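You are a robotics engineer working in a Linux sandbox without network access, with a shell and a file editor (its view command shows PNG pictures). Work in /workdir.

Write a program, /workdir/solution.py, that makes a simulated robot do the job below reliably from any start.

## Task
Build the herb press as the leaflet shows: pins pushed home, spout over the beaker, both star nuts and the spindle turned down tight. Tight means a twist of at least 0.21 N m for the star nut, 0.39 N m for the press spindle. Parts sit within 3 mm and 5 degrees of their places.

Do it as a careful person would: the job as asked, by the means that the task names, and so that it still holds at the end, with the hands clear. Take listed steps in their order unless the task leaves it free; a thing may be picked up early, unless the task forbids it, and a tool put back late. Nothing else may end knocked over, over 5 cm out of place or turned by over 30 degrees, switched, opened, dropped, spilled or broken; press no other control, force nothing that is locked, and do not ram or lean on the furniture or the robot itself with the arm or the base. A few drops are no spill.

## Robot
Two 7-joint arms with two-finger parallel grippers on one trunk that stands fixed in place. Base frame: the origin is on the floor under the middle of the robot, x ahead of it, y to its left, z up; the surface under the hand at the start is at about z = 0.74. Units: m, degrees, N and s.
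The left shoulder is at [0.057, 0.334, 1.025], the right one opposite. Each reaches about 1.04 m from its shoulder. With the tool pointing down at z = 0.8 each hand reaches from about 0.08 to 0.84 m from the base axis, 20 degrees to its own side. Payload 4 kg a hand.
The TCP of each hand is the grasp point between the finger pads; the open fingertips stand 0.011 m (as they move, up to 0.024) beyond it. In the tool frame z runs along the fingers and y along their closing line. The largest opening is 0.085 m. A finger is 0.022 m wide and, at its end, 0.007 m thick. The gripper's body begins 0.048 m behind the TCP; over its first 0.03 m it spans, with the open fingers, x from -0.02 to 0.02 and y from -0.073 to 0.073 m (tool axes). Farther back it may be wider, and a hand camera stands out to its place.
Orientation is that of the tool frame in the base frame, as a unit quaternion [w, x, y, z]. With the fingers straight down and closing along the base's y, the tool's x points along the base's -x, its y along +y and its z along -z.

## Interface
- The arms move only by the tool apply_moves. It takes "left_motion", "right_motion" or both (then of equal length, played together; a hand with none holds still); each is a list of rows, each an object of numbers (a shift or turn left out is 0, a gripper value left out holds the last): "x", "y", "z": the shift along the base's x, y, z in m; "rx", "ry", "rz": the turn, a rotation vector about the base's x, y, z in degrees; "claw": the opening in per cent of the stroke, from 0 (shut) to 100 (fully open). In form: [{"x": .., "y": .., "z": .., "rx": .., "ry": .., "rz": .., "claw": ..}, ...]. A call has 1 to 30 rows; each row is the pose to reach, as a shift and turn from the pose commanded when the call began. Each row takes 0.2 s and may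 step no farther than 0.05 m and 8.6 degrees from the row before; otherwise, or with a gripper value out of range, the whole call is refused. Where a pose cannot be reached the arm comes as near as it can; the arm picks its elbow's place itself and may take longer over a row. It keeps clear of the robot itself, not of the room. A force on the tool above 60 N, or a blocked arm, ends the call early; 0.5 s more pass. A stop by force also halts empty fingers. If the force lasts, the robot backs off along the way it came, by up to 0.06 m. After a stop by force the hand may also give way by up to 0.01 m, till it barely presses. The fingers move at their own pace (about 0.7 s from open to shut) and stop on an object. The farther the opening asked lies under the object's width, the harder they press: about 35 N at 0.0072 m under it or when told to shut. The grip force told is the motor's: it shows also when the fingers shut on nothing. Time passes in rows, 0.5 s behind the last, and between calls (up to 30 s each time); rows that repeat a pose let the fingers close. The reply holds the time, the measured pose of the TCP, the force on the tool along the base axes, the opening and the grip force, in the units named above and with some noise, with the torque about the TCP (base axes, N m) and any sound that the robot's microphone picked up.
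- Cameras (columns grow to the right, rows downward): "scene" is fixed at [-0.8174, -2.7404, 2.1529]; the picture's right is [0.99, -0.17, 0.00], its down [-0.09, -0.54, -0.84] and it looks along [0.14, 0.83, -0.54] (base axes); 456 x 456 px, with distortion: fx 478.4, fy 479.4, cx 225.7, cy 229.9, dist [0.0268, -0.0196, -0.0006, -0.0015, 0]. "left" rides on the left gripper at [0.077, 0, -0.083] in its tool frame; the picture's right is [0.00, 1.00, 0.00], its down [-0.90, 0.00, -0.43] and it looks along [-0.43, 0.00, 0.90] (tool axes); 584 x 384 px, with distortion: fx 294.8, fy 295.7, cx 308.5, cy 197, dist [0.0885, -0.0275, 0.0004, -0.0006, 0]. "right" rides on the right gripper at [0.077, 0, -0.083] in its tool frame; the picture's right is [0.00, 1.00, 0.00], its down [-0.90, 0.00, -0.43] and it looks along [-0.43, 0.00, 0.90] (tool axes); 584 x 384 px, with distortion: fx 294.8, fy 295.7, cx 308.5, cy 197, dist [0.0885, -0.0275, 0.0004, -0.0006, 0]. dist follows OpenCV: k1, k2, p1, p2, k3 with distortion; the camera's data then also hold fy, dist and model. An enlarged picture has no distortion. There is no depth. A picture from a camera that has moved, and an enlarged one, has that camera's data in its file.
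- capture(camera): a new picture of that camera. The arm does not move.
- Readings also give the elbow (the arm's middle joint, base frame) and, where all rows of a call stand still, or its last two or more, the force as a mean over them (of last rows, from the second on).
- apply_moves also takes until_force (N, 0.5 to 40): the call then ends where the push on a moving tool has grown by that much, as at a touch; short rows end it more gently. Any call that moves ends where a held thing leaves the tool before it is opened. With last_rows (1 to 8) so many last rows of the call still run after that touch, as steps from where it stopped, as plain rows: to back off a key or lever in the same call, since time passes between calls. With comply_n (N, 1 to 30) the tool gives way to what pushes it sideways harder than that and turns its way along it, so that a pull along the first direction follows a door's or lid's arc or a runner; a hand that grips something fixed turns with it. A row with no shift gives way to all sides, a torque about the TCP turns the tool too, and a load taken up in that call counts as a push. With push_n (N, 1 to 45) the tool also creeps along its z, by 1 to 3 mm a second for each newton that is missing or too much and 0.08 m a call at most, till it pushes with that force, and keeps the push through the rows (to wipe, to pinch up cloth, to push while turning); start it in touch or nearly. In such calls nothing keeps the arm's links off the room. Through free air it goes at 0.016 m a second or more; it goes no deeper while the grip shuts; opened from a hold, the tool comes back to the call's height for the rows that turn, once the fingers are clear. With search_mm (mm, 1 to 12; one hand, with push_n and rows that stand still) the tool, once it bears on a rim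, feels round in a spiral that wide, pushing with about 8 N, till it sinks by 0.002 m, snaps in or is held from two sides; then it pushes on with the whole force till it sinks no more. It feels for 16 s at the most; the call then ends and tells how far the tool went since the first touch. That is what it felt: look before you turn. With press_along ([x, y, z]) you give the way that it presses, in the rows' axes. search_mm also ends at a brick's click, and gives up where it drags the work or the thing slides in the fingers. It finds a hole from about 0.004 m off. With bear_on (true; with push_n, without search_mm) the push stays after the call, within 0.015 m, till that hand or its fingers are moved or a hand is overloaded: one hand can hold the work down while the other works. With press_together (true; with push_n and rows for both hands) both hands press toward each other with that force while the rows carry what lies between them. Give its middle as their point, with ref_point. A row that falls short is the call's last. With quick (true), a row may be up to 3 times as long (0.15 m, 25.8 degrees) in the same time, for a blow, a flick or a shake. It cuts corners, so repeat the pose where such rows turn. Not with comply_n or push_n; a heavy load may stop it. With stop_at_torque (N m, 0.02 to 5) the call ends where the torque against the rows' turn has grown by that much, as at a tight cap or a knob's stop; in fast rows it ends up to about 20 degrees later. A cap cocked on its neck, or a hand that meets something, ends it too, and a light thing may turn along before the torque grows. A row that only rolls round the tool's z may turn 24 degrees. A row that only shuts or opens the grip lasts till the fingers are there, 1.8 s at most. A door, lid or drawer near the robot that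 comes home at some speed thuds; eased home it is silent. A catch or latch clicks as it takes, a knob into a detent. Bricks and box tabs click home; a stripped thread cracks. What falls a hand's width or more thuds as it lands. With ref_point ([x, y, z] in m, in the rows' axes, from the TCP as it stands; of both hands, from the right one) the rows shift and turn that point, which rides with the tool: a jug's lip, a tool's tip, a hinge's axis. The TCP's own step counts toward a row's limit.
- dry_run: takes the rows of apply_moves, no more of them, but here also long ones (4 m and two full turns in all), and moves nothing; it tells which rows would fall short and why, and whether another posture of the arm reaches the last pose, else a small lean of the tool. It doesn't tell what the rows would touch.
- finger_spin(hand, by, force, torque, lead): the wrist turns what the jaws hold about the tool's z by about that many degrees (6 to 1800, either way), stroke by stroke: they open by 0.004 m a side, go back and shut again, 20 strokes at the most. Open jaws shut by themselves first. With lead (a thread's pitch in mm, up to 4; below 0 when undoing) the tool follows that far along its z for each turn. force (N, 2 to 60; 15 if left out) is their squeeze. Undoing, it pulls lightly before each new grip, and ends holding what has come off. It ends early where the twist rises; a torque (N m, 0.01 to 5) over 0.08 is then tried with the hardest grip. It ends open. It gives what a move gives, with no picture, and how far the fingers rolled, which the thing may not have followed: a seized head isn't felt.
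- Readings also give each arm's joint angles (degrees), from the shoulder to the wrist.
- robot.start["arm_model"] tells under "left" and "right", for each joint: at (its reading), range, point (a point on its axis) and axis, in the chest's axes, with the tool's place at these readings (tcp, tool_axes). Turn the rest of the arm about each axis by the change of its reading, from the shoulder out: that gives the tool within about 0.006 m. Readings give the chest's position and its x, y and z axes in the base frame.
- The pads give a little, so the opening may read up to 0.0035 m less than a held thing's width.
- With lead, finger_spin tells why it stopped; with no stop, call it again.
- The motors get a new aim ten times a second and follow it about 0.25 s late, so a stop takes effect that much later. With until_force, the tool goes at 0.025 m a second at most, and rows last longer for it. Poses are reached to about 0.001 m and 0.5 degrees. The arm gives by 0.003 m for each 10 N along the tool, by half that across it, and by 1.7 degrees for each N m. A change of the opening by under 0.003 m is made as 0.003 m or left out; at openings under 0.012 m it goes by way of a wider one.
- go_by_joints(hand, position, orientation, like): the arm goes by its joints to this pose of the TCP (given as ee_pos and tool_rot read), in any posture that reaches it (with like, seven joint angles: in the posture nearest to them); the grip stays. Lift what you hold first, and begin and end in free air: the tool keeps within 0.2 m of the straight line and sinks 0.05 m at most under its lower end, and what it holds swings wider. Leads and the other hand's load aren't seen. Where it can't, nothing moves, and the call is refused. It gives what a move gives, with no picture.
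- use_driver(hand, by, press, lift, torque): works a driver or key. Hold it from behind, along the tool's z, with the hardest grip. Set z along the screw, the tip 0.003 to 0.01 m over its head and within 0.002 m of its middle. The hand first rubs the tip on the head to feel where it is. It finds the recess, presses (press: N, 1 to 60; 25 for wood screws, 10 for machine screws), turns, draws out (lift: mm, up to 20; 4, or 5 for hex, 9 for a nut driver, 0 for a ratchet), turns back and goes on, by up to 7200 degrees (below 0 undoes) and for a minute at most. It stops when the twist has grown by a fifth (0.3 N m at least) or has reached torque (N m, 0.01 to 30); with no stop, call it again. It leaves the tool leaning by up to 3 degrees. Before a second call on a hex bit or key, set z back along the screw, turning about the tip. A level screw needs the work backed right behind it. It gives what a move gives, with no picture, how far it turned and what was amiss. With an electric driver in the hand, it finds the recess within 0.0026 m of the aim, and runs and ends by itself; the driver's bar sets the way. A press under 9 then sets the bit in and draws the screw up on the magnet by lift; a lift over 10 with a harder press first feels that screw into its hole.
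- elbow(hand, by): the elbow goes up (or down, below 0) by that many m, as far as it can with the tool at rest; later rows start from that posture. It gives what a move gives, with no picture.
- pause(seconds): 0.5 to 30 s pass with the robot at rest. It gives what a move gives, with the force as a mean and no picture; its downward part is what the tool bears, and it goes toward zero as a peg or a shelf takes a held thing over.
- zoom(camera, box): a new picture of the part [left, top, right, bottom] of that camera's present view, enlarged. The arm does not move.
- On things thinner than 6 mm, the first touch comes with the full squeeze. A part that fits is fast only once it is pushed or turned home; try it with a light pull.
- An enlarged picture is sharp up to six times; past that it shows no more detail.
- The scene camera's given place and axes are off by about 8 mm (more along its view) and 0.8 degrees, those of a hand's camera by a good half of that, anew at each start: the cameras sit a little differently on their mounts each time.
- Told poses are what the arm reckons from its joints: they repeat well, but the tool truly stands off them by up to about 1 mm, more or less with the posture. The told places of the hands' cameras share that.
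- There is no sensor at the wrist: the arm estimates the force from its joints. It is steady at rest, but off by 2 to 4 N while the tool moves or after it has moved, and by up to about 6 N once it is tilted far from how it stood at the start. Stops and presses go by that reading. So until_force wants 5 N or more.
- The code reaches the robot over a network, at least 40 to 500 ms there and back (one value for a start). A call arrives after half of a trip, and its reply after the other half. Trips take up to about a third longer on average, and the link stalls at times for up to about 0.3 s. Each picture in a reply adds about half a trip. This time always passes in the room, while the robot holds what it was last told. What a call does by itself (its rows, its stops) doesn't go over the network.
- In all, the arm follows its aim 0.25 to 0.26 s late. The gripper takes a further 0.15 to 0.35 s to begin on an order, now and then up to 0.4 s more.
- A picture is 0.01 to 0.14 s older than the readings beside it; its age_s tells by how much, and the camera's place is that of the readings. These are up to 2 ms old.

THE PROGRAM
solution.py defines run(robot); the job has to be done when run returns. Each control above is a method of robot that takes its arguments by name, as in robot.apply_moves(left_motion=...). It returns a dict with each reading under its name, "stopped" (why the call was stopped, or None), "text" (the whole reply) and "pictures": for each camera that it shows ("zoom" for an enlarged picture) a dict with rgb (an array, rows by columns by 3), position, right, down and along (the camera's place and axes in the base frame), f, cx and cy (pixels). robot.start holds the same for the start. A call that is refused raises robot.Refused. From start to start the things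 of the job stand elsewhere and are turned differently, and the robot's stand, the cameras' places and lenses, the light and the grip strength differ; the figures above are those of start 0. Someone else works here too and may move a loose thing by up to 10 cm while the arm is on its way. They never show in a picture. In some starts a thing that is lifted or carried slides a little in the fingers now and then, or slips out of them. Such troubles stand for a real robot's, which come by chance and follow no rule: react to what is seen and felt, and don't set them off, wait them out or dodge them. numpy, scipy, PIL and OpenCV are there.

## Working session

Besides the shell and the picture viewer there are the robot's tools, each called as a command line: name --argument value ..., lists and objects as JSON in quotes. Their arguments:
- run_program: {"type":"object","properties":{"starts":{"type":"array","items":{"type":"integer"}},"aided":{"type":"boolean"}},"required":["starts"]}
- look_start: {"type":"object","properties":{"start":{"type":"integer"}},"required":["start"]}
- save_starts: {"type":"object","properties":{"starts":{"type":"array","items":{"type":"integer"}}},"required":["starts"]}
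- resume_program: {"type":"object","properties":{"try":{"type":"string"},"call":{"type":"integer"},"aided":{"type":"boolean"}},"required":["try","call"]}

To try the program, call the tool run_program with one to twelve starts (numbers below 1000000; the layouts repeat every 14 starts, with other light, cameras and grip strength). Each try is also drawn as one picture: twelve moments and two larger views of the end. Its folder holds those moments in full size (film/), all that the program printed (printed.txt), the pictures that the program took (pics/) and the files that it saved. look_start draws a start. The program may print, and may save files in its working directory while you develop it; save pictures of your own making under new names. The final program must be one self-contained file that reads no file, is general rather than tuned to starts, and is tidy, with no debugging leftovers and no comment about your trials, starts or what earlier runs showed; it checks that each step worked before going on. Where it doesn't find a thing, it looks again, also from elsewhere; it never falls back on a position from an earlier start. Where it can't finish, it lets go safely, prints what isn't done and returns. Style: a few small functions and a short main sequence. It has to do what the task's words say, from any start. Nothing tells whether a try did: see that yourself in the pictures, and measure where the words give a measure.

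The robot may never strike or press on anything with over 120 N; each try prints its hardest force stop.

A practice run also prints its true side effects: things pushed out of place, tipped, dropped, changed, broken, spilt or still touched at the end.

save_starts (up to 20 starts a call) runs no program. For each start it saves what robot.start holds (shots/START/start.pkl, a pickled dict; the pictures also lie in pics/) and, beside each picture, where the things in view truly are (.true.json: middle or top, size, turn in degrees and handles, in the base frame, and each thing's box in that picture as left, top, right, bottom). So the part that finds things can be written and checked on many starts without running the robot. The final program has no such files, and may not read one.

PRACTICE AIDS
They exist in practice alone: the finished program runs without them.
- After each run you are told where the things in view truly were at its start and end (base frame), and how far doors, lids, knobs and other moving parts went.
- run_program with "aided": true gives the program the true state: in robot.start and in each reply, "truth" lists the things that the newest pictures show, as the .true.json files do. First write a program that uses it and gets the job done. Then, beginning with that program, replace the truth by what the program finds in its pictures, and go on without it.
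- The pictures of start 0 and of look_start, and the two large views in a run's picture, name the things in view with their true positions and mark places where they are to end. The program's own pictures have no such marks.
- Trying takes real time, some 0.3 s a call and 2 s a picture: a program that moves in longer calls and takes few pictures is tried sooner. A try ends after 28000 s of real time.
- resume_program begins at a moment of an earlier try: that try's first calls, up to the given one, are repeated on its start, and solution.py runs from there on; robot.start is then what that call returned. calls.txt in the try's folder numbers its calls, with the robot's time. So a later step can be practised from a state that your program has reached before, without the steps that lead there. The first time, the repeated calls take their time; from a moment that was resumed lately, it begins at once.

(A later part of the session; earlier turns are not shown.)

```bash
cd /workdir && cat src/d_vision.py src/f_find.py
```

```text
class Picture:
    """An undistorted picture with its camera's pose and the hands that screen its view."""

    def __init__(self, data, arm, screens):
        self.rgb, self.f, self.centre = data["rgb"], data["f"], np.array([data["cx"], data["cy"]])
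        self.arm, self.tool, self.pose, self.screens = arm, arm.pose, arm.pose @ arm.mount, screens
        lab = cv2.cvtColor(self.rgb.astype(np.float32) / 255, cv2.COLOR_RGB2Lab) * np.float32([1, 1.5, 1.5])
        self.lab = cv2.GaussianBlur(lab, (0, 0), 0.8)

    @property
    def eye(self):
        return self.pose[:3, 3]

    def project(self, points):
        p = apply(inverse(self.pose), points)
        return self.centre + self.f * p[..., :2] / np.maximum(p[..., 2:], 1e-3)

    def scale(self, point):
        """Pixels per metre at that point."""
        return self.f / max(apply(inverse(self.pose), point)[2], 0.02)

    def shows(self, pixels, margin=3):
        return np.all((pixels >= margin) & (pixels < np.array(self.rgb.shape[1::-1]) - margin), axis=-1)

    def open_view(self):
        """A mask at a quarter of its size: 1 where no hand is in the way."""
        rows, columns = np.mgrid[:self.rgb.shape[0]:4, :self.rgb.shape[1]:4]
        rays = np.c_[(np.c_[columns.ravel(), rows.ravel()] - self.centre) / self.f, np.ones(rows.size)]
        hidden = np.any([hand.hides(self.eye, apply(self.pose, rays)) for hand in self.screens], axis=0)
        return cv2.erode(np.float32(~hidden.reshape(rows.shape)), np.ones((3, 3)))


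def sample(image, pixels, border=cv2.BORDER_REPLICATE):
    return cv2.remap(image, pixels.astype(np.float32), None, cv2.INTER_LINEAR, borderMode=border)


class Outline:
    """The edge points of a thing that a picture should show, and the edges found near them."""

    def __init__(self, thing, picture, others=()):
        self.thing, self.picture, self.scale = thing, picture, picture.scale(thing.place)
        step = max(4 / self.scale, 0.001)
        points, ways = thing.edges(picture.eye, step, [*others, *picture.screens])
        pixels = picture.project(apply(thing.pose, points))
        along = picture.project(apply(thing.pose, points + ways * step)) - pixels
        keep = picture.shows(pixels) & (np.linalg.norm(along, axis=1) > 1.2)
        self.points, self.along = points[keep], unit(along[keep])
        self.normals = self.along[:, ::-1] * [1, -1]

    def pixels(self):
        return self.picture.project(apply(self.thing.pose, self.points))

    def match(self, reach):
        """Take for each point the nearest strong edge within about that distance."""
        self.range = max(reach * self.scale, 1.5)
        offsets = np.arange(-np.ceil(2 * self.range) - 1, np.ceil(2 * self.range) + 1.1, 0.5)
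        across = self.pixels()[:, None] + offsets[:, None] * self.normals[:, None]
        colours = np.mean([sample(self.picture.lab, across + k * self.along[:, None]) for k in (-1.5, 0, 1.5)], axis=0)
        slope = np.linalg.norm(colours[:, 2:] - colours[:, :-2], axis=2)
        before, here, after, offsets = slope[:, :-2], slope[:, 1:-1], slope[:, 2:], offsets[2:-2]
        worth = np.sqrt(here) * (here >= before) * (here > after) * np.exp(-0.5 * (offsets / self.range) ** 2)
        best = np.arange(len(worth)), worth.argmax(axis=1)
        shift = offsets[best[1]] + (before - after)[best] / np.minimum(4 * (before + after - 2 * here)[best], -1e-6)
        self.weight = np.clip((here[best] - 0.6) / 2, 0, 1) * (worth[best] > 0)
        self.found = self.pixels() + (shift * (self.weight > 0))[:, None] * self.normals

    def misses(self):
        return ((self.found - self.pixels()) * self.normals).sum(axis=1)

    def hits(self):
        return self.weight * np.exp(-(self.misses() / (1.4 * self.range)) ** 2)

    def equations(self, plays):
        """The normal equations for the misses over the six motions of each play."""
        places = apply(self.thing.pose, self.points)
        local = apply(inverse(self.picture.pose), places)
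        pull = np.c_[self.normals, -(self.normals * local[:, :2]).sum(axis=1) / local[:, 2]]
        pull = (pull * self.picture.f / local[:, 2:]) @ self.picture.pose[:3, :3].T
        change = np.hstack([p.lever(self.thing, places, pull) - p.lever(self.picture, places, pull) for p in plays])
        weighted = change.T * self.weight / (1 + (self.misses() / self.range) ** 2) ** 2 / self.range ** 2
        return weighted @ change, weighted @ self.misses()


class Play:
    """How far some things or pictures may shift (mm) and turn (degrees) as one, in these axes or each in its own."""

    def __init__(self, members, spread, axes=None):
        self.spread = np.array(spread) / [1000, 1000, 1000, 1, 1, 1]
        self.axes = {member: member.pose if axes is None else axes for member in members}

    def lever(self, member, places, pull):
        if member not in self.axes:
            return np.zeros((len(places), 6))
        axes = self.axes[member]
        return np.c_[pull @ axes[:3, :3], np.radians(np.cross(places - axes[:3, 3], pull) @ axes[:3, :3])] * self.spread

    def move(self, amounts):
        for member, axes in self.axes.items():
            member.pose = axes @ frame(*np.split(amounts * self.spread, 2)) @ inverse(axes) @ member.pose


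def descend(things, pictures, plays, others, reaches):
    """Use the plays to bring the things onto edges within their reaches. Returns their outlines."""
    starts = {member: member.pose for play in plays for member in play.axes}
    moved = np.zeros(6 * len(plays))
    for shares in ((1, 0.7, 0.5), (0.3, 0.15, 0)):
        outlines = [Outline(t, p, [o for o in (*things, *others) if o is not t]) for t in things for p in pictures]
        outlines = [outline for outline in outlines if len(outline.points)]
        for share in np.repeat(shares, 2):
            normal, aim = np.eye(len(moved)), -moved
            for outline in outlines:
                outline.match(share * reaches[things.index(outline.thing)])
                matrix, vector = outline.equations(plays)
                normal, aim = normal + matrix, aim + vector
            moved = moved + np.linalg.solve(normal, aim)
            restore(starts)
            for play, amounts in zip(plays, moved.reshape(-1, 6)):
                play.move(amounts)
    return outlines


def restore(poses):
    for member, pose in poses.items():
        member.pose = pose


def fit(things, pictures, plays, others, *tries):
    """Keep the best of several descents. Returns for each thing the share of its outline that is seen."""
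    starts, results = {member: member.pose for play in plays for member in play.axes}, []
    for reaches in tries:
        restore(starts)
        outlines = descend(things, pictures, plays, others, reaches)
        hits = [np.hstack([[]] + [o.hits() for o in outlines if o.thing is thing]) for thing in things]
        shares = [each.sum() / max(len(each), 20) for each in hits]
        results.append((np.sqrt([len(each) for each in hits]) @ shares, shares, {m: m.pose for m in starts}))
    _, shares, poses = max(results, key=lambda result: result[0])
    restore(poses)
    return shares


SEEN, LIKELY, SURE, NARROW = 0.42, 0.6, 0.7, 0.0015


class Levels:
    """The edges of several pictures, laid on levels over a stretch of the table and sorted by their direction."""

    def __init__(self, pictures, cell, middle=(0.62, 0), half=(0.36, 0.64)):
        self.pictures, self.cell, self.maps = pictures, cell, {}
        axes = [np.arange(m - h, m + h, cell) for m, h in zip(middle, half)]
        self.grid = np.stack(np.meshgrid(*axes, indexing="ij"), axis=-1)
        self.views = [picture.open_view() for picture in pictures]

    def level(self, height):
        if height not in self.maps:
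            points = np.dstack([self.grid, np.full(self.grid.shape[:2], TABLE + height)])
            total, seen = 0, 0.5
            for picture, view in zip(self.pictures, self.views):
                pixels = picture.project(points)
                image = cv2.GaussianBlur(sample(picture.lab, pixels), (0, 0), 0.7)
                dx, dy = np.gradient(image, axis=(0, 1))
                cosine, sine, energy = ((a * b).sum(axis=2) for a, b in ((dx + dy, dx - dy), (dx, 2 * dy), (dx, dx)))
                energy += (dy * dy).sum(axis=2)
                shown = sample(view, pixels / 4, cv2.BORDER_CONSTANT)
                scale = shown / (energy + cv2.blur(energy, (7, 7)) + 2)
                total, seen = total + np.array([cosine, sine]) * scale, seen + shown
            doubled = np.arange(8) * np.pi / 4
            along = -np.tensordot(np.c_[np.cos(doubled), np.sin(doubled)].astype(np.float32), total / seen, 1)
            self.maps[height] = np.uint8(np.clip(along, 0, 1) * 255)
        return self.maps[height]

    def likely_poses(self, kind, lie, count=6):
        """The poses at which a thing that lies this way fits the edges best."""
        points, ways = Thing(kind, lie).edges(50 * UP, 0.002)
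        points, ways = apply(lie, points), ways @ lie[:3, :3].T
        usable = np.flatnonzero((np.hypot(*ways.T[:2]) > 0.3) & (points[:, 2] < (0.23 if kind in GRIPS else 0.1)))
        chosen = usable[np.linspace(0, len(usable) - 1, 120).astype(int)]
        points, ways = points[chosen], ways[chosen]
        maps = [self.level(round(z / 0.004) * 0.004) for z in points[:, 2]]
        best, yaws = np.zeros(self.grid.shape[:2], np.uint16), np.zeros(self.grid.shape[:2])
        for yaw in np.arange(0, 360, np.degrees(1.5 * self.cell / np.hypot(*points.T[:2]).max())):
            shifts = np.rint(apply(yawed(yaw), points)[:, :2] / self.cell).astype(int)
            sorts = np.rint((bearing_of(ways) + yaw) / 22.5).astype(int) % 8
            score = np.zeros_like(best)
            for level, sort, shift in zip(maps, sorts, shifts):
                score += np.roll(level[sort], -shift, (0, 1))
            yaws[score > best] = yaw
            best = np.maximum(best, score)
        peaks = np.argwhere(best == ndimage.maximum_filter(best, 9))
        peaks = sorted(map(tuple, peaks), key=best.__getitem__, reverse=True)[:count]
        return [yawed(yaws[peak], (*self.grid[peak], TABLE)) @ lie for peak in peaks]


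class Scene:
    """The things on the table. Those that make up the press have their seats on the base."""

    def __init__(self):
        self.base = Thing("base", np.eye(4))
        self.things, self.seats, self.built, self.handled = [self.base], {self.base: np.eye(4)}, [], None

    def of_kind(self, kind):
        return [thing for thing in self.things if thing.kind == kind]

    def without(self, *things):
        return [thing for thing in self.things if thing not in things]

    def candidates(self, kind, levels):
        """Lists of poses for such a thing, the usual ones first; with each, whether a seat or holder is there, and the
        share that is enough."""
        holder, slots = SLOTS.get(kind, (None, ()))
        yield [thing.pose @ slot for thing in self.of_kind(holder) for slot in slots], True, LIKELY
        for number, ((height, slope), lie) in enumerate(product(PERCHES, LIES.get(kind, [STANDING]))):
            sloped = frame(turn=(0, slope, 0)) @ lie
            before, after = (Thing(kind, pose).skin()[:, 2].min() for pose in (lie, sloped))
            poses = levels.likely_poses(kind, along_z(height + 1000 * (before - after)) @ sloped)
            yield poses, False, SURE if number else LIKELY if kind in GRIPS else 0
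            if not number and self.handled and self.handled.kind == kind:
                yield [self.handled.pose, self.seat(STEPS[len(self.built)])], True, SURE

    def possible(self, thing, in_holder):
        """Whether a thing can rest so: not in another, and flat on the table or else on something."""
        height = thing.skin()[:, 2].min() - TABLE
        flat = any(np.abs(thing.pose[2] - lie[2])[:3].max() < 0.25 for lie in LIES.get(thing.kind, [STANDING]))
        return (height > -0.017 and thing.gap(self.of_kind(thing.kind) if in_holder else self.things) > -0.0035
                and (in_holder or flat and height < 0.003 or thing.gap(self.without(*self.of_kind("leaflet"))) < 0.006))

    def locate(self, thing, pictures, reach=0.004, spins=(0,)):
        """Slide a loose thing onto its edges, or tip it if that fits far better. Returns the share that is seen of it."""
        results, start, others = [], thing.pose, self.without(thing)
        for spin in spins:
            thing.pose = start @ yawed(spin)
            plays = [Play([thing], (0, 0, 0, 0, 0, 4 * (thing.kind not in TURNED))),
                     Play([thing], (3, 3, 0, 0, 0, 4 * (45 < tilt_of(start) < 135)), frame(thing.place))]
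            results.append((*fit([thing], pictures, plays, others, [NARROW], [reach]), thing.pose))
        share, thing.pose = best = max(results, key=lambda result: result[0])
        if share < SURE:
            [tipped] = fit([thing], pictures, [Play([thing], [4] * 6)], others, [reach], [2 * reach])
            share, thing.pose = (tipped, thing.pose) if tipped > share + 0.12 else best
        return share

    def track(self, part, tool, pictures):
        """Follow a part that may have slid down or swung between the fingers of a tool. Returns whether it has."""
        start, others, results = part.pose, self.without(part), []
        down = tool[:3, :3] @ unit(tool[2, :3] * [-1, 0, -1]) / 1000
        for swing in (0, 12, -12, 24, -24):
            for drop in range(0, 42, 6):
                part.pose = frame(drop * down) @ tool @ frame(turn=(0, swing, 0)) @ inverse(tool) @ start
                [share] = fit([part], pictures, [Play([part], (3, 0.7, 3, 0.5, 5, 0.5), tool)], others, [0.004])
                slid = np.abs(apply(part.pose @ inverse(start), tool[:3, 3]) - tool[:3, 3]).max() > 0.004
                slid = slid or np.linalg.norm(turn_of(part.pose @ inverse(start))) > 5
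                results.append((share - 0.08, part.pose) if slid else (share, start))
            share, part.pose = max(results + [(SEEN, start)], key=lambda result: result[0])
            if share > LIKELY:
                break
        return part.pose is not start

    def find(self, kind, levels):
        """The best match for one more thing of this kind, or None."""
        most, best = SEEN, None
        for poses, in_holder, enough in self.candidates(kind, levels):
            for thing in (Thing(kind, pose) for pose in poses):
                if most < SURE and self.possible(thing, in_holder):
                    share = self.locate(thing, levels.pictures, 1.6 * levels.cell, SPINS.get(kind, [0]))
                    if share > most and self.possible(thing, in_holder):
                        most, best = share, thing
            if most > enough:
                break
        return best

    def search(self, pictures):
        """Keep the loose things that are still in their places; find the others anew, and the one last handled."""
        around = Levels(pictures, 0.002, self.base.place + [0.04, 0, 0])
        behind = Levels(pictures, 0.005, self.base.place + [0.38, 0, 0], (0.28, 0.5))
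        self.things = [thing for thing in self.things
                       if thing in self.seats or thing is not self.handled and self.locate(thing, pictures) > SURE]
        for kind in SHAPES:
            for _ in range(NEEDED[kind] - len(self.of_kind(kind))):
                self.things += filter(None, [self.find(kind, behind if kind == "leaflet" else around)])

    def fit_press(self, pictures, plays, loose=(), reach=0.003):
        """Fit the press, and any loose things with it. Returns for each the share of its outline that is seen."""
        level = yawed(yaw_of(self.base.pose), (*self.base.place[:2], TABLE))
        for thing, seat in self.seats.items():
            thing.pose = level @ seat
        things = [*self.seats, *loose]
        plays = [Play([thing], (0.5, 0.5, 0.3, 0.5, 0.5, 0.5)) for thing in self.built] + plays
        plays.append(Play(self.seats, (5, 5, 0, 0, 0, 2), self.base.pose))
        tries = [[first] * len(self.seats) + [reach] * len(loose) for first in (NARROW, reach)]
        return dict(zip(things, fit(things, pictures, plays, self.without(*things), *tries)))

    def seat(self, step):
        """The seat for a step, over the parts that carry it as they now stand."""
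        seat = step.seat.copy()
        hosts = [inverse(self.base.pose) @ self.built[index].pose for index in step.hosts if index < len(self.built)]
        tops = [apply(host, (0, 0, seat[2, 3] - host[2, 3]))[:2] for host in hosts]
        if tops:
            seat[:2, 3] = np.mean(tops, axis=0)
        if len(tops) == 2:
            seat = seat @ yawed(bearing_of(tops[0] - tops[1]) - 90)
        return self.base.pose @ seat

    def task(self, step):
        """The poses that the part of a step may take in its seat, and the height over them to which it is carried."""
        return np.array([self.seat(step) @ yawed(spin) for spin in step.spins]), step.entry + HOVER
```

```bash
cd /workdir; cat dev_log.py; cat dry.py; cat par.sh; cat ed.py; cat lg.sh; nproc
```

```text
# ---- development only: saves every picture and fit, logs calls
import pickle as _pickle, time as _time, traceback as _tb
np.set_printoptions(precision=2, suppress=True, linewidth=200)
_S = dict(n=0, t=0, calls=0, fits=0, truth=None, el=[9, -9])
_KIND={'steel upright':'upright','locking pin':'pin','small beaker':'beaker','juice pan':'pan','perforated basket':'basket','pressure plate':'plate','press crossbar':'crossbar','star nut':'nut','press spindle':'spindle','drilled rest':'rest','herb press base':'base','pin cradle':'cradle','leaflet':'leaflet'}
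_print = print
def print(*a):
    with open('log.txt', 'a') as f: _print(*a, file=f)
    if str(a[0]).startswith(('Not done', 'The press')): _print(*a)
def _log(*a): print('[c%d t%d p%d]' % (_S['calls'], _S['t'], _S['n'] - 1), *a)
class _Robot:
    def __init__(s, r): s.r = r; s.start = r.start; s.Refused = r.Refused
    def __getattr__(s, n):
        def f(**k):
            _S['calls'] += 1
            try: o = getattr(s.r, n)(**k)
            except s.r.Refused as e: _log('REFUSED', n, str(e)[:150]); raise
            _S['t'] = o.get('time', _S['t']); _S['last'] = o
            if n == 'apply_moves': _S['M'] = _S.get('M', [])[-20:] + [(o['left_moment'][2], o['right_moment'][2])]
            if n != 'zoom': _S['joints'] = [o.get(h + '_joint angles') for h in ('left', 'right')]
            opts = {a: b for a, b in k.items() if 'motion' not in a and a != 'press_along'}
            if o.get('stopped') and not ('until_force' in k and 'as much as was asked' in o['stopped']): _log('stop', opts, str(o['stopped'])[:20 if 'as much as was asked' in o['stopped'] else 250])
            elif 'search_mm' in k: _log('search', [l for l in o['text'].split('\n') if not l.startswith(('left_', 'right_', 'time', 'chest'))])
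            for key in o:
                if 'sound' in key and o[key]: _log('SOUND', o[key])
            if 'back' in o['text'].split('time:')[0]: _log('TEXT', o['text'].split('time:')[0][:300])
            if 'left_elbow' in o:
                _S['el'] = [min(_S['el'][0], o['left_elbow'][1], -o['right_elbow'][1]), max(_S['el'][1], o['left_elbow'][1], -o['right_elbow'][1])]
                for h in ('left', 'right'):
                    j = o[h + '_joint angles']
                    if h + '_motion' in k and (abs(j[6]) > 173 or abs(j[4]) > 150 or not 5 < j[5] < 115 or j[3] > 143.5): _log('JOINTS', h, j)
            return o
        return f
_look = Arm.look
def _saved_look(self, *a, **k):
    p = _look(self, *a, **k); o = _S['last']
    d = dict(o['pictures']['zoom']); d.update(tool=self.pose, mount=self.mount, hand=self.name, width=self.opening / 1000,
        screens=[(t.pose, round(t.solids[0].pose[1, 3] * 2000 - 7)) for t in p.screens], truth=o.get('truth'))
    p.number = _S['n']; _pickle.dump(d, open(f"p{_S['n']:03d}.pkl", 'wb')); _S['n'] += 1
    return p
Arm.look = _saved_look
_fit = fit
def fit(things, pictures, plays, others, *reach):
    before = [(t.kind, t.pose) for t in things]; pb = [p.pose for p in pictures]
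    out = _fit(things, pictures, plays, others, *reach); _S['shares'] = dict(zip(things, out))
    if len(pictures) < 3 and (len(pictures) == 1 or len(things) > 1):
        ix = {m: ('t', things.index(m)) if m in things else ('p', pictures.index(m)) for pl in plays for m in pl.axes}
        _pickle.dump(dict(before=before, after=[(t.kind, t.pose) for t in things], others=[(t.kind, t.pose) for t in others], shares=out, reach=reach,
            plays=[(pl.spread, [(ix[m], ax) for m, ax in pl.axes.items()]) for pl in plays],
            pics=[(p.number, b, p.pose) for p, b in zip(pictures, pb)]), open(f"f{pictures[0].number:03d}.pkl", 'wb'))
    return out
def _d(a, b): m = inverse(a) @ b; return np.r_[m[:3, 3] * 1000, turn_of(m)].round(1)
def _wrap(cls, name, after):
    old = getattr(cls, name)
    def new(self, *a, **k):
        pre = [x.pose for x in a if isinstance(x, Thing)]; t0 = _time.process_time()
        try: out = old(self, *a, **k)
        except Failed as e: _log('FAILED in', name, ':', e, {t.kind: round(float(s), 2) for t, s in _S.get('shares', {}).items()} if name in ('observe', 'confirm') else ''); raise
        after(self, out, pre, _time.process_time() - t0, *a); return out
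    setattr(cls, name, new)
_wrap(Job, 'confirm', lambda j, o, pre, dt, arm, part: _log(' confirm %.2f' % _S['shares'][part], _d(pre[0], part.pose), 'w%.1f' % arm.opening))
_wrap(Job, 'observe', lambda j, o, pre, dt, arm, part, *a: _log(' observe %.2f base %.2f' % (_S['shares'].get(part, 0), _S['shares'].get(j.scene.base, 0)), _d(pre[0], part.pose), 'base', j.scene.base.place[:2] * 1000, round(yaw_of(j.scene.base.pose), 2)))
_wrap(Job, 'plan', lambda j, o, pre, dt, step: _log('PLAN', step.kind, o.arm.name, 'w', o.grip.width, o.part.place[:2] * 1000, o.arm.state_for(o.part.pose @ o.grasp)[3:].round(), o.arm.state_for(o.target @ o.grasp)[3:].round(), 'cost %.1f cpu %.1f' % (o.cost, dt)))
_wrap(Job, 'insert', lambda j, o, pre, dt, arm, step, target: _log(' insert', o, _d(target, arm.load.pose), 'F', arm.force))
_wrap(Job, 'mount', lambda j, o, pre, dt, step: _log('SEATED', step.kind, _d(j.scene.base.pose @ step.seat, j.scene.built[-1].pose), 'cpu %.0f' % dt))
_wrap(Job, 'calibrate', lambda j, o, pre, dt, *a: _log('mounts', [np.r_[a.mount[:3, 3] * 1000, turn_of(a.mount)] for a in j.arms], _S['shares'].values()))
_wrap(Scene, 'search', lambda s, o, pre, dt, *a: _log('found %.0fs' % dt, ' '.join('%s(%d,%d)' % (t.kind, *(t.place[:2] * 1000)) for t in s.things if t not in s.built)))
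_wrap(Turning, 'wring', lambda t, o, pre, dt: _log(' wring', o, t.part.kind, ' '.join('%.2f' % m[t.arm.side < 0] for m in _S['M'][-8:]), 'w %.1f' % t.arm.opening))
_wrap(Turning, 'stroke', lambda t, o, pre, dt, floor: o and _log('TIGHT', t.part.kind, t.arm.name, 'lean', t.lean, 'over floor %.1f' % ((t.part.place[2] - floor) * 1000)))
_wrap(Job, 'relocate', lambda j, o, pre, dt, part, *a: _log('RELOCATED', part.kind, pre[0][:2, 3] * 1000, '->', part.place[:2] * 1000, 'cpu %.0f' % dt))
_go = Arm.go
def _logged_go(self, *a, **k):
    load = self.load
    try: return _go(self, *a, **k)
    except Failed as e:
        if load and not self.load: _log('SLIP', load.kind, 'at', (load.place * 1000).round(), 'from', (self.origin[:3, 3] * 1000).round(), 'w %.1f' % self.opening, 't since lift %.0f' % (_S['t'] - _S.get('lift', 0)))
        raise
Arm.go = _logged_go
_wrap(Arm, 'hold', lambda a, o, pre, dt, *r: _S.update(lift=_S['t']))
_track = Scene.track
def track(s, part, tool, pictures):
    before = part.pose; out = _track(s, part, tool, pictures)
    _pickle.dump(dict(kind=part.kind, before=before, after=part.pose, tool=tool, others=[(t.kind, t.pose) for t in s.without(part)], pics=[p.number for p in pictures]), open(f"t{pictures[0].number:03d}.pkl", 'wb'))
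    if out: _log('SLID', part.kind, _d(inverse(tool) @ before @ inverse(before) @ tool, inverse(tool) @ part.pose @ inverse(before) @ tool), 't since lift %.0f' % (_S['t'] - _S.get('lift', 0)))
    return out
Scene.track = track
_run = run
def run(robot):
    try: _run(_Robot(robot))
    except Exception: _log(_tb.format_exc()[-900:]); _print('CRASH')
    _log('END elbows', _S['el'], 'cpu %.0f' % _time.process_time())
"""dev: kinematic dry run of the whole job on saved scenes; checks reach, winding and collisions of every state"""
exec(open('/workdir/devlib.py').read())
import os
np.set_printoptions(precision=2)
V=int(os.environ.get('V',0))
class FR:
    Refused=KeyError
    def __init__(s,st): s.start=st
def make(layout,things=None):
    job=Job(FR(ld(f'/workdir/shots/{layout}/start.pkl'))); L=things or ld(f'/workdir/scenes/{layout}.pkl')
    job.scene.base.pose=L[0][1]; job.scene.things+=[Thing(k,p) for k,p in L[1:]]
    for a in job.arms:
        a.middle=L[0][1][1,3]; a.job=job; a.state=np.array([.47,.4*a.side,1.1,0,-25,180*a.side]); a.opening=85; put(a,a.state)
    job.bad=set(); job.what=''; return job
def put(a,s):
    a.state=np.array(s); a.pose=tool_pose(s); a.hand=Thing('hand',a.pose,gripper(round(a.opening))); a.joints=a.posture(a.pose)[0]
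    if a.load: a.load.pose=a.pose@inverse(a.grasp)
def go(a,*goals,step=.04,turn=8,opening=None,**o):
    job=a.job
    if opening is not None:
        a.opening=min(opening,85)
        if opening<a.__dict__.get('width',0): a.opening=a.width
    for s in [s for p,q in zip((a.state,*goals),goals) for s in between(p,q,max(step,.01),8)]:
        old=a.joints; put(a,s); q=a.joints
        if np.abs(q-old).max()>45: job.bad.add(job.what+' JUMP')
        if not np.isfinite(a.strain(a.pose,.07)): job.bad.add(job.what+' STRAIN')
        if room(a.pose,round(a.opening),[job.other(a).hand])<.01: job.bad.add(job.what+' HANDS')
        if not a.__dict__.get('turning') and room(a.pose,round(a.opening),[t for t in job.scene.things if t is not a.load and t is not a.__dict__.get('aim')])<0: job.bad.add(job.what+' HIT')
    if 'stop_at_torque' in o:
        a.n=a.__dict__.get('n',0)+1
        if a.n%5==0: return 'torque'
Arm.go=go; Arm.settle_elbow=lambda a,most=0:None; Arm.press=lambda *a,**k:None
Job.confirm=Job.follow=lambda *a:None; Job.observe=lambda *a,**k:None
_take=Job.take
def take(job,plan,*a):
    plan.arm.width=plan.grip.width; plan.arm.aim=plan.part; arm=plan.arm
    q=[arm.state_for(p@plan.grasp) for p in (plan.part.pose,plan.target)]; tilt=max(np.hypot(*s[3:5]) for s in q)
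    if V or plan.cost>12 or job.what.startswith('prep'): print('   %-14s %-8s %-5s w%d cost %.1f'%(job.what,plan.part.kind,arm.name,plan.grip.width,plan.cost),(plan.part.place[:2]*1000).round(),q[0][3:].round(),arm.posture(tool_pose(q[0]))[0][3:].round(),'->',(plan.target[:2,3]*1000).round(),q[1][3:].round(),arm.posture(tool_pose(q[1]))[0][3:].round(),flush=True)
    _take(job,plan,*a)
Job.take=take
def insert(job,arm,step,target): arm.go(tool_state(target@arm.grasp,arm.state[5])); return True
Job.insert=insert
_lay=Job.lay_down
def lay(job,arm,target): _lay(job,arm,along_z(4)@target)
Job.lay_down=lay
def wring(t): t.part.pose=frame(-STEPS[len(t.arm.job.scene.built)-1].thread/1000*UP)@t.part.pose; t.arm.job.lean=(t.arm.name,t.lean,round(t.cost(),1)); return True
Turning.wring=wring
def dry(job,name):
    t0=time.time(); print(name,flush=True)
    try:
        job.what='prep'; job.prepare(); t1=time.time()
        for k,step in enumerate(STEPS):
            job.what='%d%s'%(k,step.kind); job.mount(step)
            if step.thread:
                job.what+=' turn'
                for a in job.arms: a.aim=job.scene.built[-1]; a.width=29*(step.kind=='nut')
                tighten(job,step)
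                if V or job.lean[2]>6: print('   ',job.what,job.lean)
        for a in job.arms: job.park(a)
        print('   ok %.0f+%.0fs'%(t1-t0,time.time()-t1),sorted(job.bad),flush=True); return True
    except Failed as e: print('   FAILED',job.what,e,sorted(job.bad),'%.0fs'%(time.time()-t0),flush=True)
if __name__=='__main__':
    for s in sys.argv[1:]: dry(make(int(s)),'layout '+s)
#!/bin/bash
# dev: par.sh script args... : runs the args split over two processes
s=$1; shift; a=(); b=(); i=0; for x in "$@"; do if ((i%2)); then b+=($x); else a+=($x); fi; i=$((i+1)); done
export OMP_NUM_THREADS=1 OPENBLAS_NUM_THREADS=1
python3 $s "${a[@]}" > /tmp/o1.txt 2>&1 & python3 $s "${b[@]}" > /tmp/o2.txt 2>&1; wait; cat /tmp/o1.txt /tmp/o2.txt
def sub(p,*pairs):
    p='/workdir/'+p; s=open(p).read()
    for a,b in pairs:
        assert s.count(a)==1,(p,s.count(a),a)
        s=s.replace(a,b)
    open(p,'w').write(s)
def cut(p,a,b,new):
    p='/workdir/'+p; s=open(p).read(); i=s.index(a); j=s.index(b,i) if b else len(s)
    open(p,'w').write(s[:i]+new+s[j:])
#!/bin/bash
# lg.sh RUNPREFIX [pattern]: troubles in the logs
for d in runs/$1*/; do echo "== $d"; grep -E "${2:-Trouble|SLI|Not done|Error|JOINTS|search|SOUND|TEXT|REFUSED|insert False|wring False|END}" $d/log.txt | sed -e 's/; the commanded pose.*//' | cut -c1-${3:-150} | awk '{k=$0; sub(/^\[[^]]*\]/,"",k); if (seen[k]++<1) print}'; done
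2
```

```bash
cd /workdir && ls runs | tail -20; cut -c1-220 runs/034_start66/log.txt | grep -v observe | tail -50; ls runs/034_start66 | grep -v '^[pft][0-9]' 
```

```text
029_start55
030_start55
031_start55
032_start3
032_start42
032_start45
032_start55
033_start0
033_start3
033_start5
033_start8
034_start57
034_start58
034_start60
034_start61
034_start62
034_start63
034_start64
034_start66
035_start66
[c367 t799 p59]  confirm 0.79 [ 0.  -0.1 -0.1  0.   0.   2.1] w27.6
[c371 t806 p60]  confirm 0.86 [ 0.  -0.1 -0.1 -0.3 -0.   1. ] w15.6
[c376 t814 p62] SLID spindle [-8.3 -0.2 -1.5 -0.2 30.4  0.6] t since lift 8
[c377 t818 p62] FAILED in relocate : the left arm does not reach 
Trouble: the left arm does not reach.
[c424 t901 p70] found 7s base(697,0) leaflet(1004,-57) rest(741,310) cradle(537,-370) pan(514,-165) basket(664,-408) crossbar(511,32) upright(745,339) upright(753,394) plate(638,-199) pin(523,-344) pin(548,-394) beaker(6
[c437 t957 p71] FAILED in confirm : the spindle is not where it was {'spindle': 0.32}
[c437 t957 p71] FAILED in relocate : the spindle is not where it was 
Trouble: the spindle is not where it was.
[c484 t1039 p79] found 64s base(697,0) leaflet(1004,-57) cradle(536,-369) pan(513,-164) basket(663,-408) crossbar(511,33) plate(638,-199) pin(524,-343) pin(548,-394) beaker(645,-310) nut(500,250) nut(560,186) upright(825
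Trouble: not seen: rest.
[c522 t1132 p87] found 78s base(697,0) leaflet(1005,-58) cradle(537,-369) pan(514,-165) basket(664,-408) crossbar(511,32) plate(639,-199) pin(524,-344) pin(548,-394) beaker(645,-310) nut(501,250) nut(560,186) upright(812
Trouble: not seen: rest.
[c522 t1132 p87] PLAN upright left w 20 [812.48 427.47] [ -6. -24. 166.] [ -0. -25. 180.] cost 6.4 cpu 0.1
[c534 t1182 p88] FAILED in confirm : the upright is not where it was {'upright': 0.2}
[c534 t1182 p88] FAILED in mount : the upright is not where it was 
Trouble: the upright is not where it was.
[c577 t1260 p96] found 79s base(697,0) leaflet(1005,-58) cradle(537,-369) pan(514,-165) basket(664,-408) crossbar(511,32) plate(639,-199) pin(524,-344) pin(548,-394) beaker(645,-310) nut(501,250) nut(560,186) upright(813
[c577 t1260 p96] PLAN upright left w 20 [813.04 427.26] [ -7. -24. 345.] [ -0. -25.  -0.] cost 8.4 cpu 0.3
[c590 t1312 p97] FAILED in confirm : the upright is not where it was {'upright': 0.32}
[c590 t1312 p97] FAILED in mount : the upright is not where it was 
Trouble: the upright is not where it was.
[c633 t1385 p105] found 57s base(697,0) leaflet(1004,-57) cradle(537,-369) pan(514,-164) basket(664,-408) crossbar(511,32) plate(639,-199) pin(524,-343) pin(548,-394) beaker(645,-310) nut(500,250) nut(560,186) upright(82
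[c633 t1385 p105] RELOCATED upright [826.   325.58] -> [826.   325.58] cpu 3
[c633 t1385 p105] FAILED in plan : no hand can take the upright as it lies 
[c633 t1385 p105] FAILED in mount : no hand can take the upright as it lies 
Trouble: no hand can take the upright as it lies.
[c669 t1472 p113] found 64s base(697,0) leaflet(1005,-57) cradle(536,-369) pan(514,-165) basket(664,-408) crossbar(511,32) plate(639,-199) pin(524,-343) pin(548,-393) beaker(645,-309) nut(501,250) nut(560,186) upright(43
[c669 t1472 p113] PLAN upright right w 12 [ 430.86 -220.29] [-45.  -7. -94.] [ 45.   0. -90.] cost 18.3 cpu 0.2
[c682 t1528 p114]  confirm 0.56 [-0.2 -0.  -0.9 -0.   0.3  3.6] w24.1
[c685 t1533 p115] FAILED in confirm : the upright is not where it was {'upright': 0.32}
[c685 t1533 p115] FAILED in mount : the upright is not where it was 
Trouble: the upright is not where it was.
[c731 t1615 p123] found 80s base(697,0) leaflet(1004,-58) cradle(537,-369) basket(663,-408) crossbar(511,33) plate(639,-199) pin(523,-343) pin(548,-393) beaker(645,-310) nut(500,250) nut(560,186) pan(512,-194) upright(82
[c731 t1615 p123] RELOCATED upright [826.  325.2] -> [826.  325.2] cpu 3
[c731 t1615 p123] FAILED in plan : no hand can take the upright as it lies 
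[c731 t1615 p123] FAILED in mount : no hand can take the upright as it lies 
Trouble: no hand can take the upright as it lies.
[c770 t1710 p131] found 45s base(697,0) leaflet(1003,-57) cradle(536,-369) basket(663,-408) crossbar(511,32) plate(638,-199) pin(524,-343) pin(548,-394) beaker(645,-310) nut(500,250) nut(560,186) pan(511,-194) upright(82
[c770 t1710 p131] RELOCATED upright [825.69 325.52] -> [825.69 325.52] cpu 3
[c770 t1710 p131] FAILED in plan : no hand can take the upright as it lies 
[c770 t1710 p131] FAILED in mount : no hand can take the upright as it lies 
Trouble: no hand can take the upright as it lies.
[c809 t1801 p139] found 91s base(697,0) leaflet(1004,-57) cradle(537,-369) basket(664,-408) crossbar(511,32) plate(639,-199) pin(524,-343) pin(548,-393) beaker(645,-310) nut(500,250) nut(560,186) pan(512,-194) upright(51
[c809 t1801 p139] PLAN upright left w 12 [567.82 -85.93] [-18.  -8.  89.] [-45.  -0. 270.] cost 9.7 cpu 0.6
[c823 t1858 p140] FAILED in confirm : the upright is not where it was {'upright': 0.4}
[c823 t1858 p140] FAILED in mount : the upright is not where it was 
Trouble: the upright is not where it was.
Not done: upright, upright, pin, pin, beaker, pan, basket, plate, crossbar, nut, nut, spindle
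[c831 t1875 p140] END elbows [-0.0671, 0.5499] cpu 784
calls.txt
film
film.png
log.txt
pics
printed.txt
solution.py
```

```bash
cd /workdir && cut -c1-260 runs/034_start66/log.txt | grep -v observe | head -50; cat devlib.py
```

```text
[c105 t185 p15] mounts [array([ 77.69,  -0.56, -83.21, -20.27, -20.28,  88.77]), array([ 74.27,  -1.74, -83.64, -19.82, -20.  ,  89.01])] dict_values([np.float64(0.8663222773204057)])
[c105 t185 p15] found 21s base(697,0) leaflet(1004,-57) rest(740,310) cradle(537,-370) pan(786,-191) basket(663,-408) crossbar(510,32) upright(745,339) upright(753,394) spindle(840,348) plate(638,-199) pin(523,-344) pin(547,-394) beaker(645,-310) nut(500,250) 
[c117 t235 p16]  confirm 0.80 [-0.9 -0.5  0.   0.   0.   0.2] w16.4
[c120 t240 p17]  confirm 0.77 [-0.1 -0.1  0.   0.   0.  -0. ] w16.4
[c124 t247 p18]  confirm 0.71 [ 1.2  0.2  0.   0.   0.  -0.3] w4.0
[c149 t297 p23]  confirm 0.80 [ 0.2 -0.1  0.  -0.  -0.   0.2] w16.0
[c149 t297 p23] RELOCATED pan [ 786.8  -191.35] -> [ 514.63 -165.5 ] cpu 24
[c165 t347 p23] stop {} stopped in row 8 (left hand): the force on the tool passed its limit at 75 N (the readings are from after the stop); the commanded pose is now the measured one
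[c165 t347 p23] FAILED in relocate : the left arm was stopped: stopped in row 8 (left hand): the force on the tool passed its limit at 75 N (the readings are from after the stop); the commanded pose is now the measured one 
Trouble: the left arm was stopped: stopped in row 8 (left hand): the force on the tool passed its limit at 75 N (the readings are from after the stop); the commanded pose is now the measured one.
[c210 t430 p31] found 6s base(697,0) leaflet(1005,-57) rest(741,310) cradle(537,-370) pan(514,-165) basket(664,-409) crossbar(511,32) upright(744,340) upright(753,394) plate(639,-199) pin(524,-344) pin(548,-394) beaker(645,-310) nut(500,250) nut(560,186) spind
[c222 t481 p32]  confirm 0.71 [ 0.1  0.1 -1.  -0.2 -0.   1.5] w27.9
[c225 t487 p33]  confirm 0.66 [ 0.  -0.2  0.  -0.1 -0.   0.7] w27.9
[c229 t495 p34]  confirm 0.88 [ 0.  -0.6  0.1 -0.4 -0.   1.1] w15.6
[c234 t502 p36] SLID spindle [-7.3  0.1  1.8  0.5 28.8 -0.6] t since lift 7
[c235 t505 p36] FAILED in relocate : the left arm does not reach 
Trouble: the left arm does not reach.
[c283 t587 p44] found 6s base(697,0) leaflet(1004,-58) rest(741,310) cradle(536,-370) pan(514,-164) basket(664,-408) crossbar(511,32) upright(745,339) upright(753,394) plate(638,-199) pin(523,-344) pin(548,-394) beaker(645,-310) nut(501,250) nut(560,186) spind
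[c295 t638 p45]  confirm 0.74 [ 0.1 -0.8 -0.2 -0.7 -0.1  0.8] w27.2
[c298 t643 p46]  confirm 0.71 [ 0.   0.  -0.1  0.   0.   0.9] w27.2
[c302 t650 p47]  confirm 0.82 [-0.   0.2  0.4  0.1  0.   0. ] w15.6
[c307 t658 p49] SLID spindle [-8.2  0.1  1.8  0.2 28.2 -0.4] t since lift 8
[c308 t662 p49] FAILED in relocate : the left arm does not reach 
Trouble: the left arm does not reach.
[c352 t740 p57] found 7s base(697,0) leaflet(1005,-57) rest(741,310) cradle(536,-369) pan(514,-164) basket(664,-408) crossbar(511,33) upright(744,340) upright(753,394) plate(639,-199) pin(524,-343) pin(548,-394) beaker(645,-310) nut(501,250) nut(560,186) spind
[c364 t795 p58]  confirm 0.73 [ 0.1  0.3 -1.2 -0.2 -0.  -0.6] w27.6
[c367 t799 p59]  confirm 0.79 [ 0.  -0.1 -0.1  0.   0.   2.1] w27.6
[c371 t806 p60]  confirm 0.86 [ 0.  -0.1 -0.1 -0.3 -0.   1. ] w15.6
[c376 t814 p62] SLID spindle [-8.3 -0.2 -1.5 -0.2 30.4  0.6] t since lift 8
[c377 t818 p62] FAILED in relocate : the left arm does not reach 
Trouble: the left arm does not reach.
[c424 t901 p70] found 7s base(697,0) leaflet(1004,-57) rest(741,310) cradle(537,-370) pan(514,-165) basket(664,-408) crossbar(511,32) upright(745,339) upright(753,394) plate(638,-199) pin(523,-344) pin(548,-394) beaker(645,-310) nut(500,250) nut(560,186) spind
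[c437 t957 p71] FAILED in confirm : the spindle is not where it was {'spindle': 0.32}
[c437 t957 p71] FAILED in relocate : the spindle is not where it was 
Trouble: the spindle is not where it was.
[c484 t1039 p79] found 64s base(697,0) leaflet(1004,-57) cradle(536,-369) pan(513,-164) basket(663,-408) crossbar(511,33) plate(638,-199) pin(524,-343) pin(548,-394) beaker(645,-310) nut(500,250) nut(560,186) upright(825,325) upright(430,56) spindle(887,350)
Trouble: not seen: rest.
[c522 t1132 p87] found 78s base(697,0) leaflet(1005,-58) cradle(537,-369) pan(514,-165) basket(664,-408) crossbar(511,32) plate(639,-199) pin(524,-344) pin(548,-394) beaker(645,-310) nut(501,250) nut(560,186) upright(812,427) upright(521,115) spindle(883,349)
Trouble: not seen: rest.
[c522 t1132 p87] PLAN upright left w 20 [812.48 427.47] [ -6. -24. 166.] [ -0. -25. 180.] cost 6.4 cpu 0.1
[c534 t1182 p88] FAILED in confirm : the upright is not where it was {'upright': 0.2}
[c534 t1182 p88] FAILED in mount : the upright is not where it was 
Trouble: the upright is not where it was.
[c577 t1260 p96] found 79s base(697,0) leaflet(1005,-58) cradle(537,-369) pan(514,-165) basket(664,-408) crossbar(511,32) plate(639,-199) pin(524,-344) pin(548,-394) beaker(645,-310) nut(501,250) nut(560,186) upright(813,427) upright(547,-50) spindle(887,42)
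[c577 t1260 p96] PLAN upright left w 20 [813.04 427.26] [ -7. -24. 345.] [ -0. -25.  -0.] cost 8.4 cpu 0.3
[c590 t1312 p97] FAILED in confirm : the upright is not where it was {'upright': 0.32}
[c590 t1312 p97] FAILED in mount : the upright is not where it was 
Trouble: the upright is not where it was.
[c633 t1385 p105] found 57s base(697,0) leaflet(1004,-57) cradle(537,-369) pan(514,-164) basket(664,-408) crossbar(511,32) plate(639,-199) pin(524,-343) pin(548,-394) beaker(645,-310) nut(500,250) nut(560,186) upright(826,325) upright(520,122) spindle(900,-134
[c633 t1385 p105] RELOCATED upright [826.   325.58] -> [826.   325.58] cpu 3
import pickle,glob,sys,time,re
from PIL import Image
for f in sorted(glob.glob('/workdir/src/*.py')): exec(compile(open(f).read(),f,'exec'))
from types import SimpleNamespace as NS
np.set_printoptions(precision=4,suppress=True,linewidth=170)
def overlay(pic,things,scale=1,others=()):
    im=cv2.resize(pic.rgb,None,fx=scale,fy=scale,interpolation=cv2.INTER_CUBIC)
    for t in things:
        o=Outline(t,pic,[x for x in (*things,*others) if x is not t])
        for u,v in ((o.pixels()+.5)*scale-.5): cv2.circle(im,(int(round(u*16)),int(round(v*16))),10,(255,0,255),-1,cv2.LINE_AA,4)
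    return im
def sheet(ims,out,cols=3):
    h=max(i.shape[0] for i in ims);w=max(i.shape[1] for i in ims)
    o=np.zeros((h*((len(ims)+cols-1)//cols),w*cols,3),np.uint8)
    for k,i in enumerate(ims): o[h*(k//cols):h*(k//cols)+i.shape[0],w*(k%cols):w*(k%cols)+i.shape[1]]=i
    Image.fromarray(o).save(out)
def ld(f): return pickle.load(open(f,'rb'))
def pic(f):
    d=ld(f); p=Picture(d,NS(pose=d['tool'],mount=d['mount'],name=d['hand']),[Thing('hand',P,gripper(w)) for P,w in d['screens']]); p.truth=d.get('truth'); p.d=d; return p
def pics(run): return [pic(f) for f in sorted(glob.glob(f'/workdir/runs/{run}/p[0-9]*.pkl'))]
KIND={'steel upright':'upright','locking pin':'pin','small beaker':'beaker','juice pan':'pan','perforated basket':'basket','pressure plate':'plate','press crossbar':'crossbar','star nut':'nut','press spindle':'spindle','drilled rest':'rest','herb press base':'base','pin cradle':'cradle','leaflet':'leaflet'}
def true_pose(t):
    k=KIND[t['name']]; x,y,z=t['centre']; P=yawed(t['yaw']+90,(x,y,TABLE))
    if k=='base': return P@frame((.0325,0,0))
    if k=='pan': return P@frame((.0165,0,0))
    if k=='upright': return P@frame((0,0,.008))
    if k=='pin': return P@frame((-.006,0,.0173),(0,-90,0))
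    if k=='spindle' and t['tilt']>45: return P@frame((0,0,.0105),(0,-85,0))@frame((0,0,-.0445))
    return P
def truths(ts):
    out=[]
    for t in ts:
        k=KIND[t['name']]; P=true_pose(t)
        if not any(o.kind==k and np.linalg.norm(o.place-P[:3,3])<.02 for o in out): out.append(Thing(k,P))
    return out
def loadfit(run,n):
    f=ld(f'/workdir/runs/{run}/f{n:03d}.pkl'); P=[pic(f'/workdir/runs/{run}/p{k:03d}.pkl') for k,_,_ in f['pics']]
    return f,P
def showfit(run,n,scale=1):
    f,P=loadfit(run,n); T=[Thing(k,p) for k,p in f['after']]; O=[Thing(k,p) for k,p in f['others']]
    for p,(_,b,a) in zip(P,f['pics']): p.pose=a
    return [overlay(p,T,scale,O) for p in P]
def refit(run,n,**kw):
    f,P=loadfit(run,n); T=[Thing(k,p) for k,p in f['before']]; O=[Thing(k,p) for k,p in f['others']]
    for p,(_,b,a) in zip(P,f['pics']): p.pose=b
    plays=[]
    for spread,members in f['plays']:
        pl=Play([],[0]*6); pl.spread=spread; pl.axes={(T if w=='t' else P)[i]:ax for (w,i),ax in members}; plays.append(pl)
    return T,P,plays,O,f
def shapefit(kind,make,x0,cases,rounds=4,prior=1.0,reach=.001,show=True):
    """cases: list of (T,P,plays,O); joint Gauss-Newton over the shape's parameters and all plays"""
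    x=np.array(x0,float)
    def put(x):
        S=make(*x)
        for T,*_ in cases:
            for t in T:
                if t.kind==kind: t.solids=S; t.body=[s for s in S if not s.mark]
    for r in range(rounds):
        put(x); N=np.eye(len(x))/prior**2; b=(np.array(x0)-x)/prior**2; sh=[]
        for T,P,plays,O in cases:
            s=fit(T,P,plays,O,[reach]*len(T)) ; A=[];R=[];W=[]
            for t in T:
                if t.kind==kind: sh.append(s[T.index(t)])
                for p in P:
                    oth=[o for o in (*T,*O) if o is not t]; o=Outline(t,p,oth)
                    if not len(o.points): continue
                    o.match(0); J=np.zeros((len(o.points),len(x)))
                    if t.kind==kind:
                        for k in range(len(x)):
                            o2=Outline(Thing(kind,t.pose,make(*(x+1e-3*np.eye(len(x))[k]))),p,oth)
                            if len(o2.points)==len(o.points): J[:,k]=((o2.pixels()-o.pixels())*o.normals).sum(1)/1e-3
                    places=apply(t.pose,o.points); local=apply(inverse(p.pose),places)
                    pull=np.c_[o.normals,-(o.normals*local[:,:2]).sum(1)/local[:,2]]; pull=(pull*p.f/local[:,2:])@p.pose[:3,:3].T
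                    A.append(np.hstack([J]+[q.lever(t,places,pull)-q.lever(p,places,pull) for q in plays])); R.append(o.misses()); W.append(o.weight/(1+(o.misses()/1.5)**2)**2/2.25)
            A,R,W=np.vstack(A),np.hstack(R),np.hstack(W); H=(A.T*W)@A; g=(A.T*W)@R; n=len(x); C=inverse(H[n:,n:]+np.eye(len(H)-n))
            N+=H[:n,:n]-H[:n,n:]@C@H[n:,:n]; b+=g[:n]-H[:n,n:]@C@g[n:]
        x=x+np.linalg.solve(N,b)
        if show: print(x.round(2),np.round(sh,2))
    put(x); return x
```

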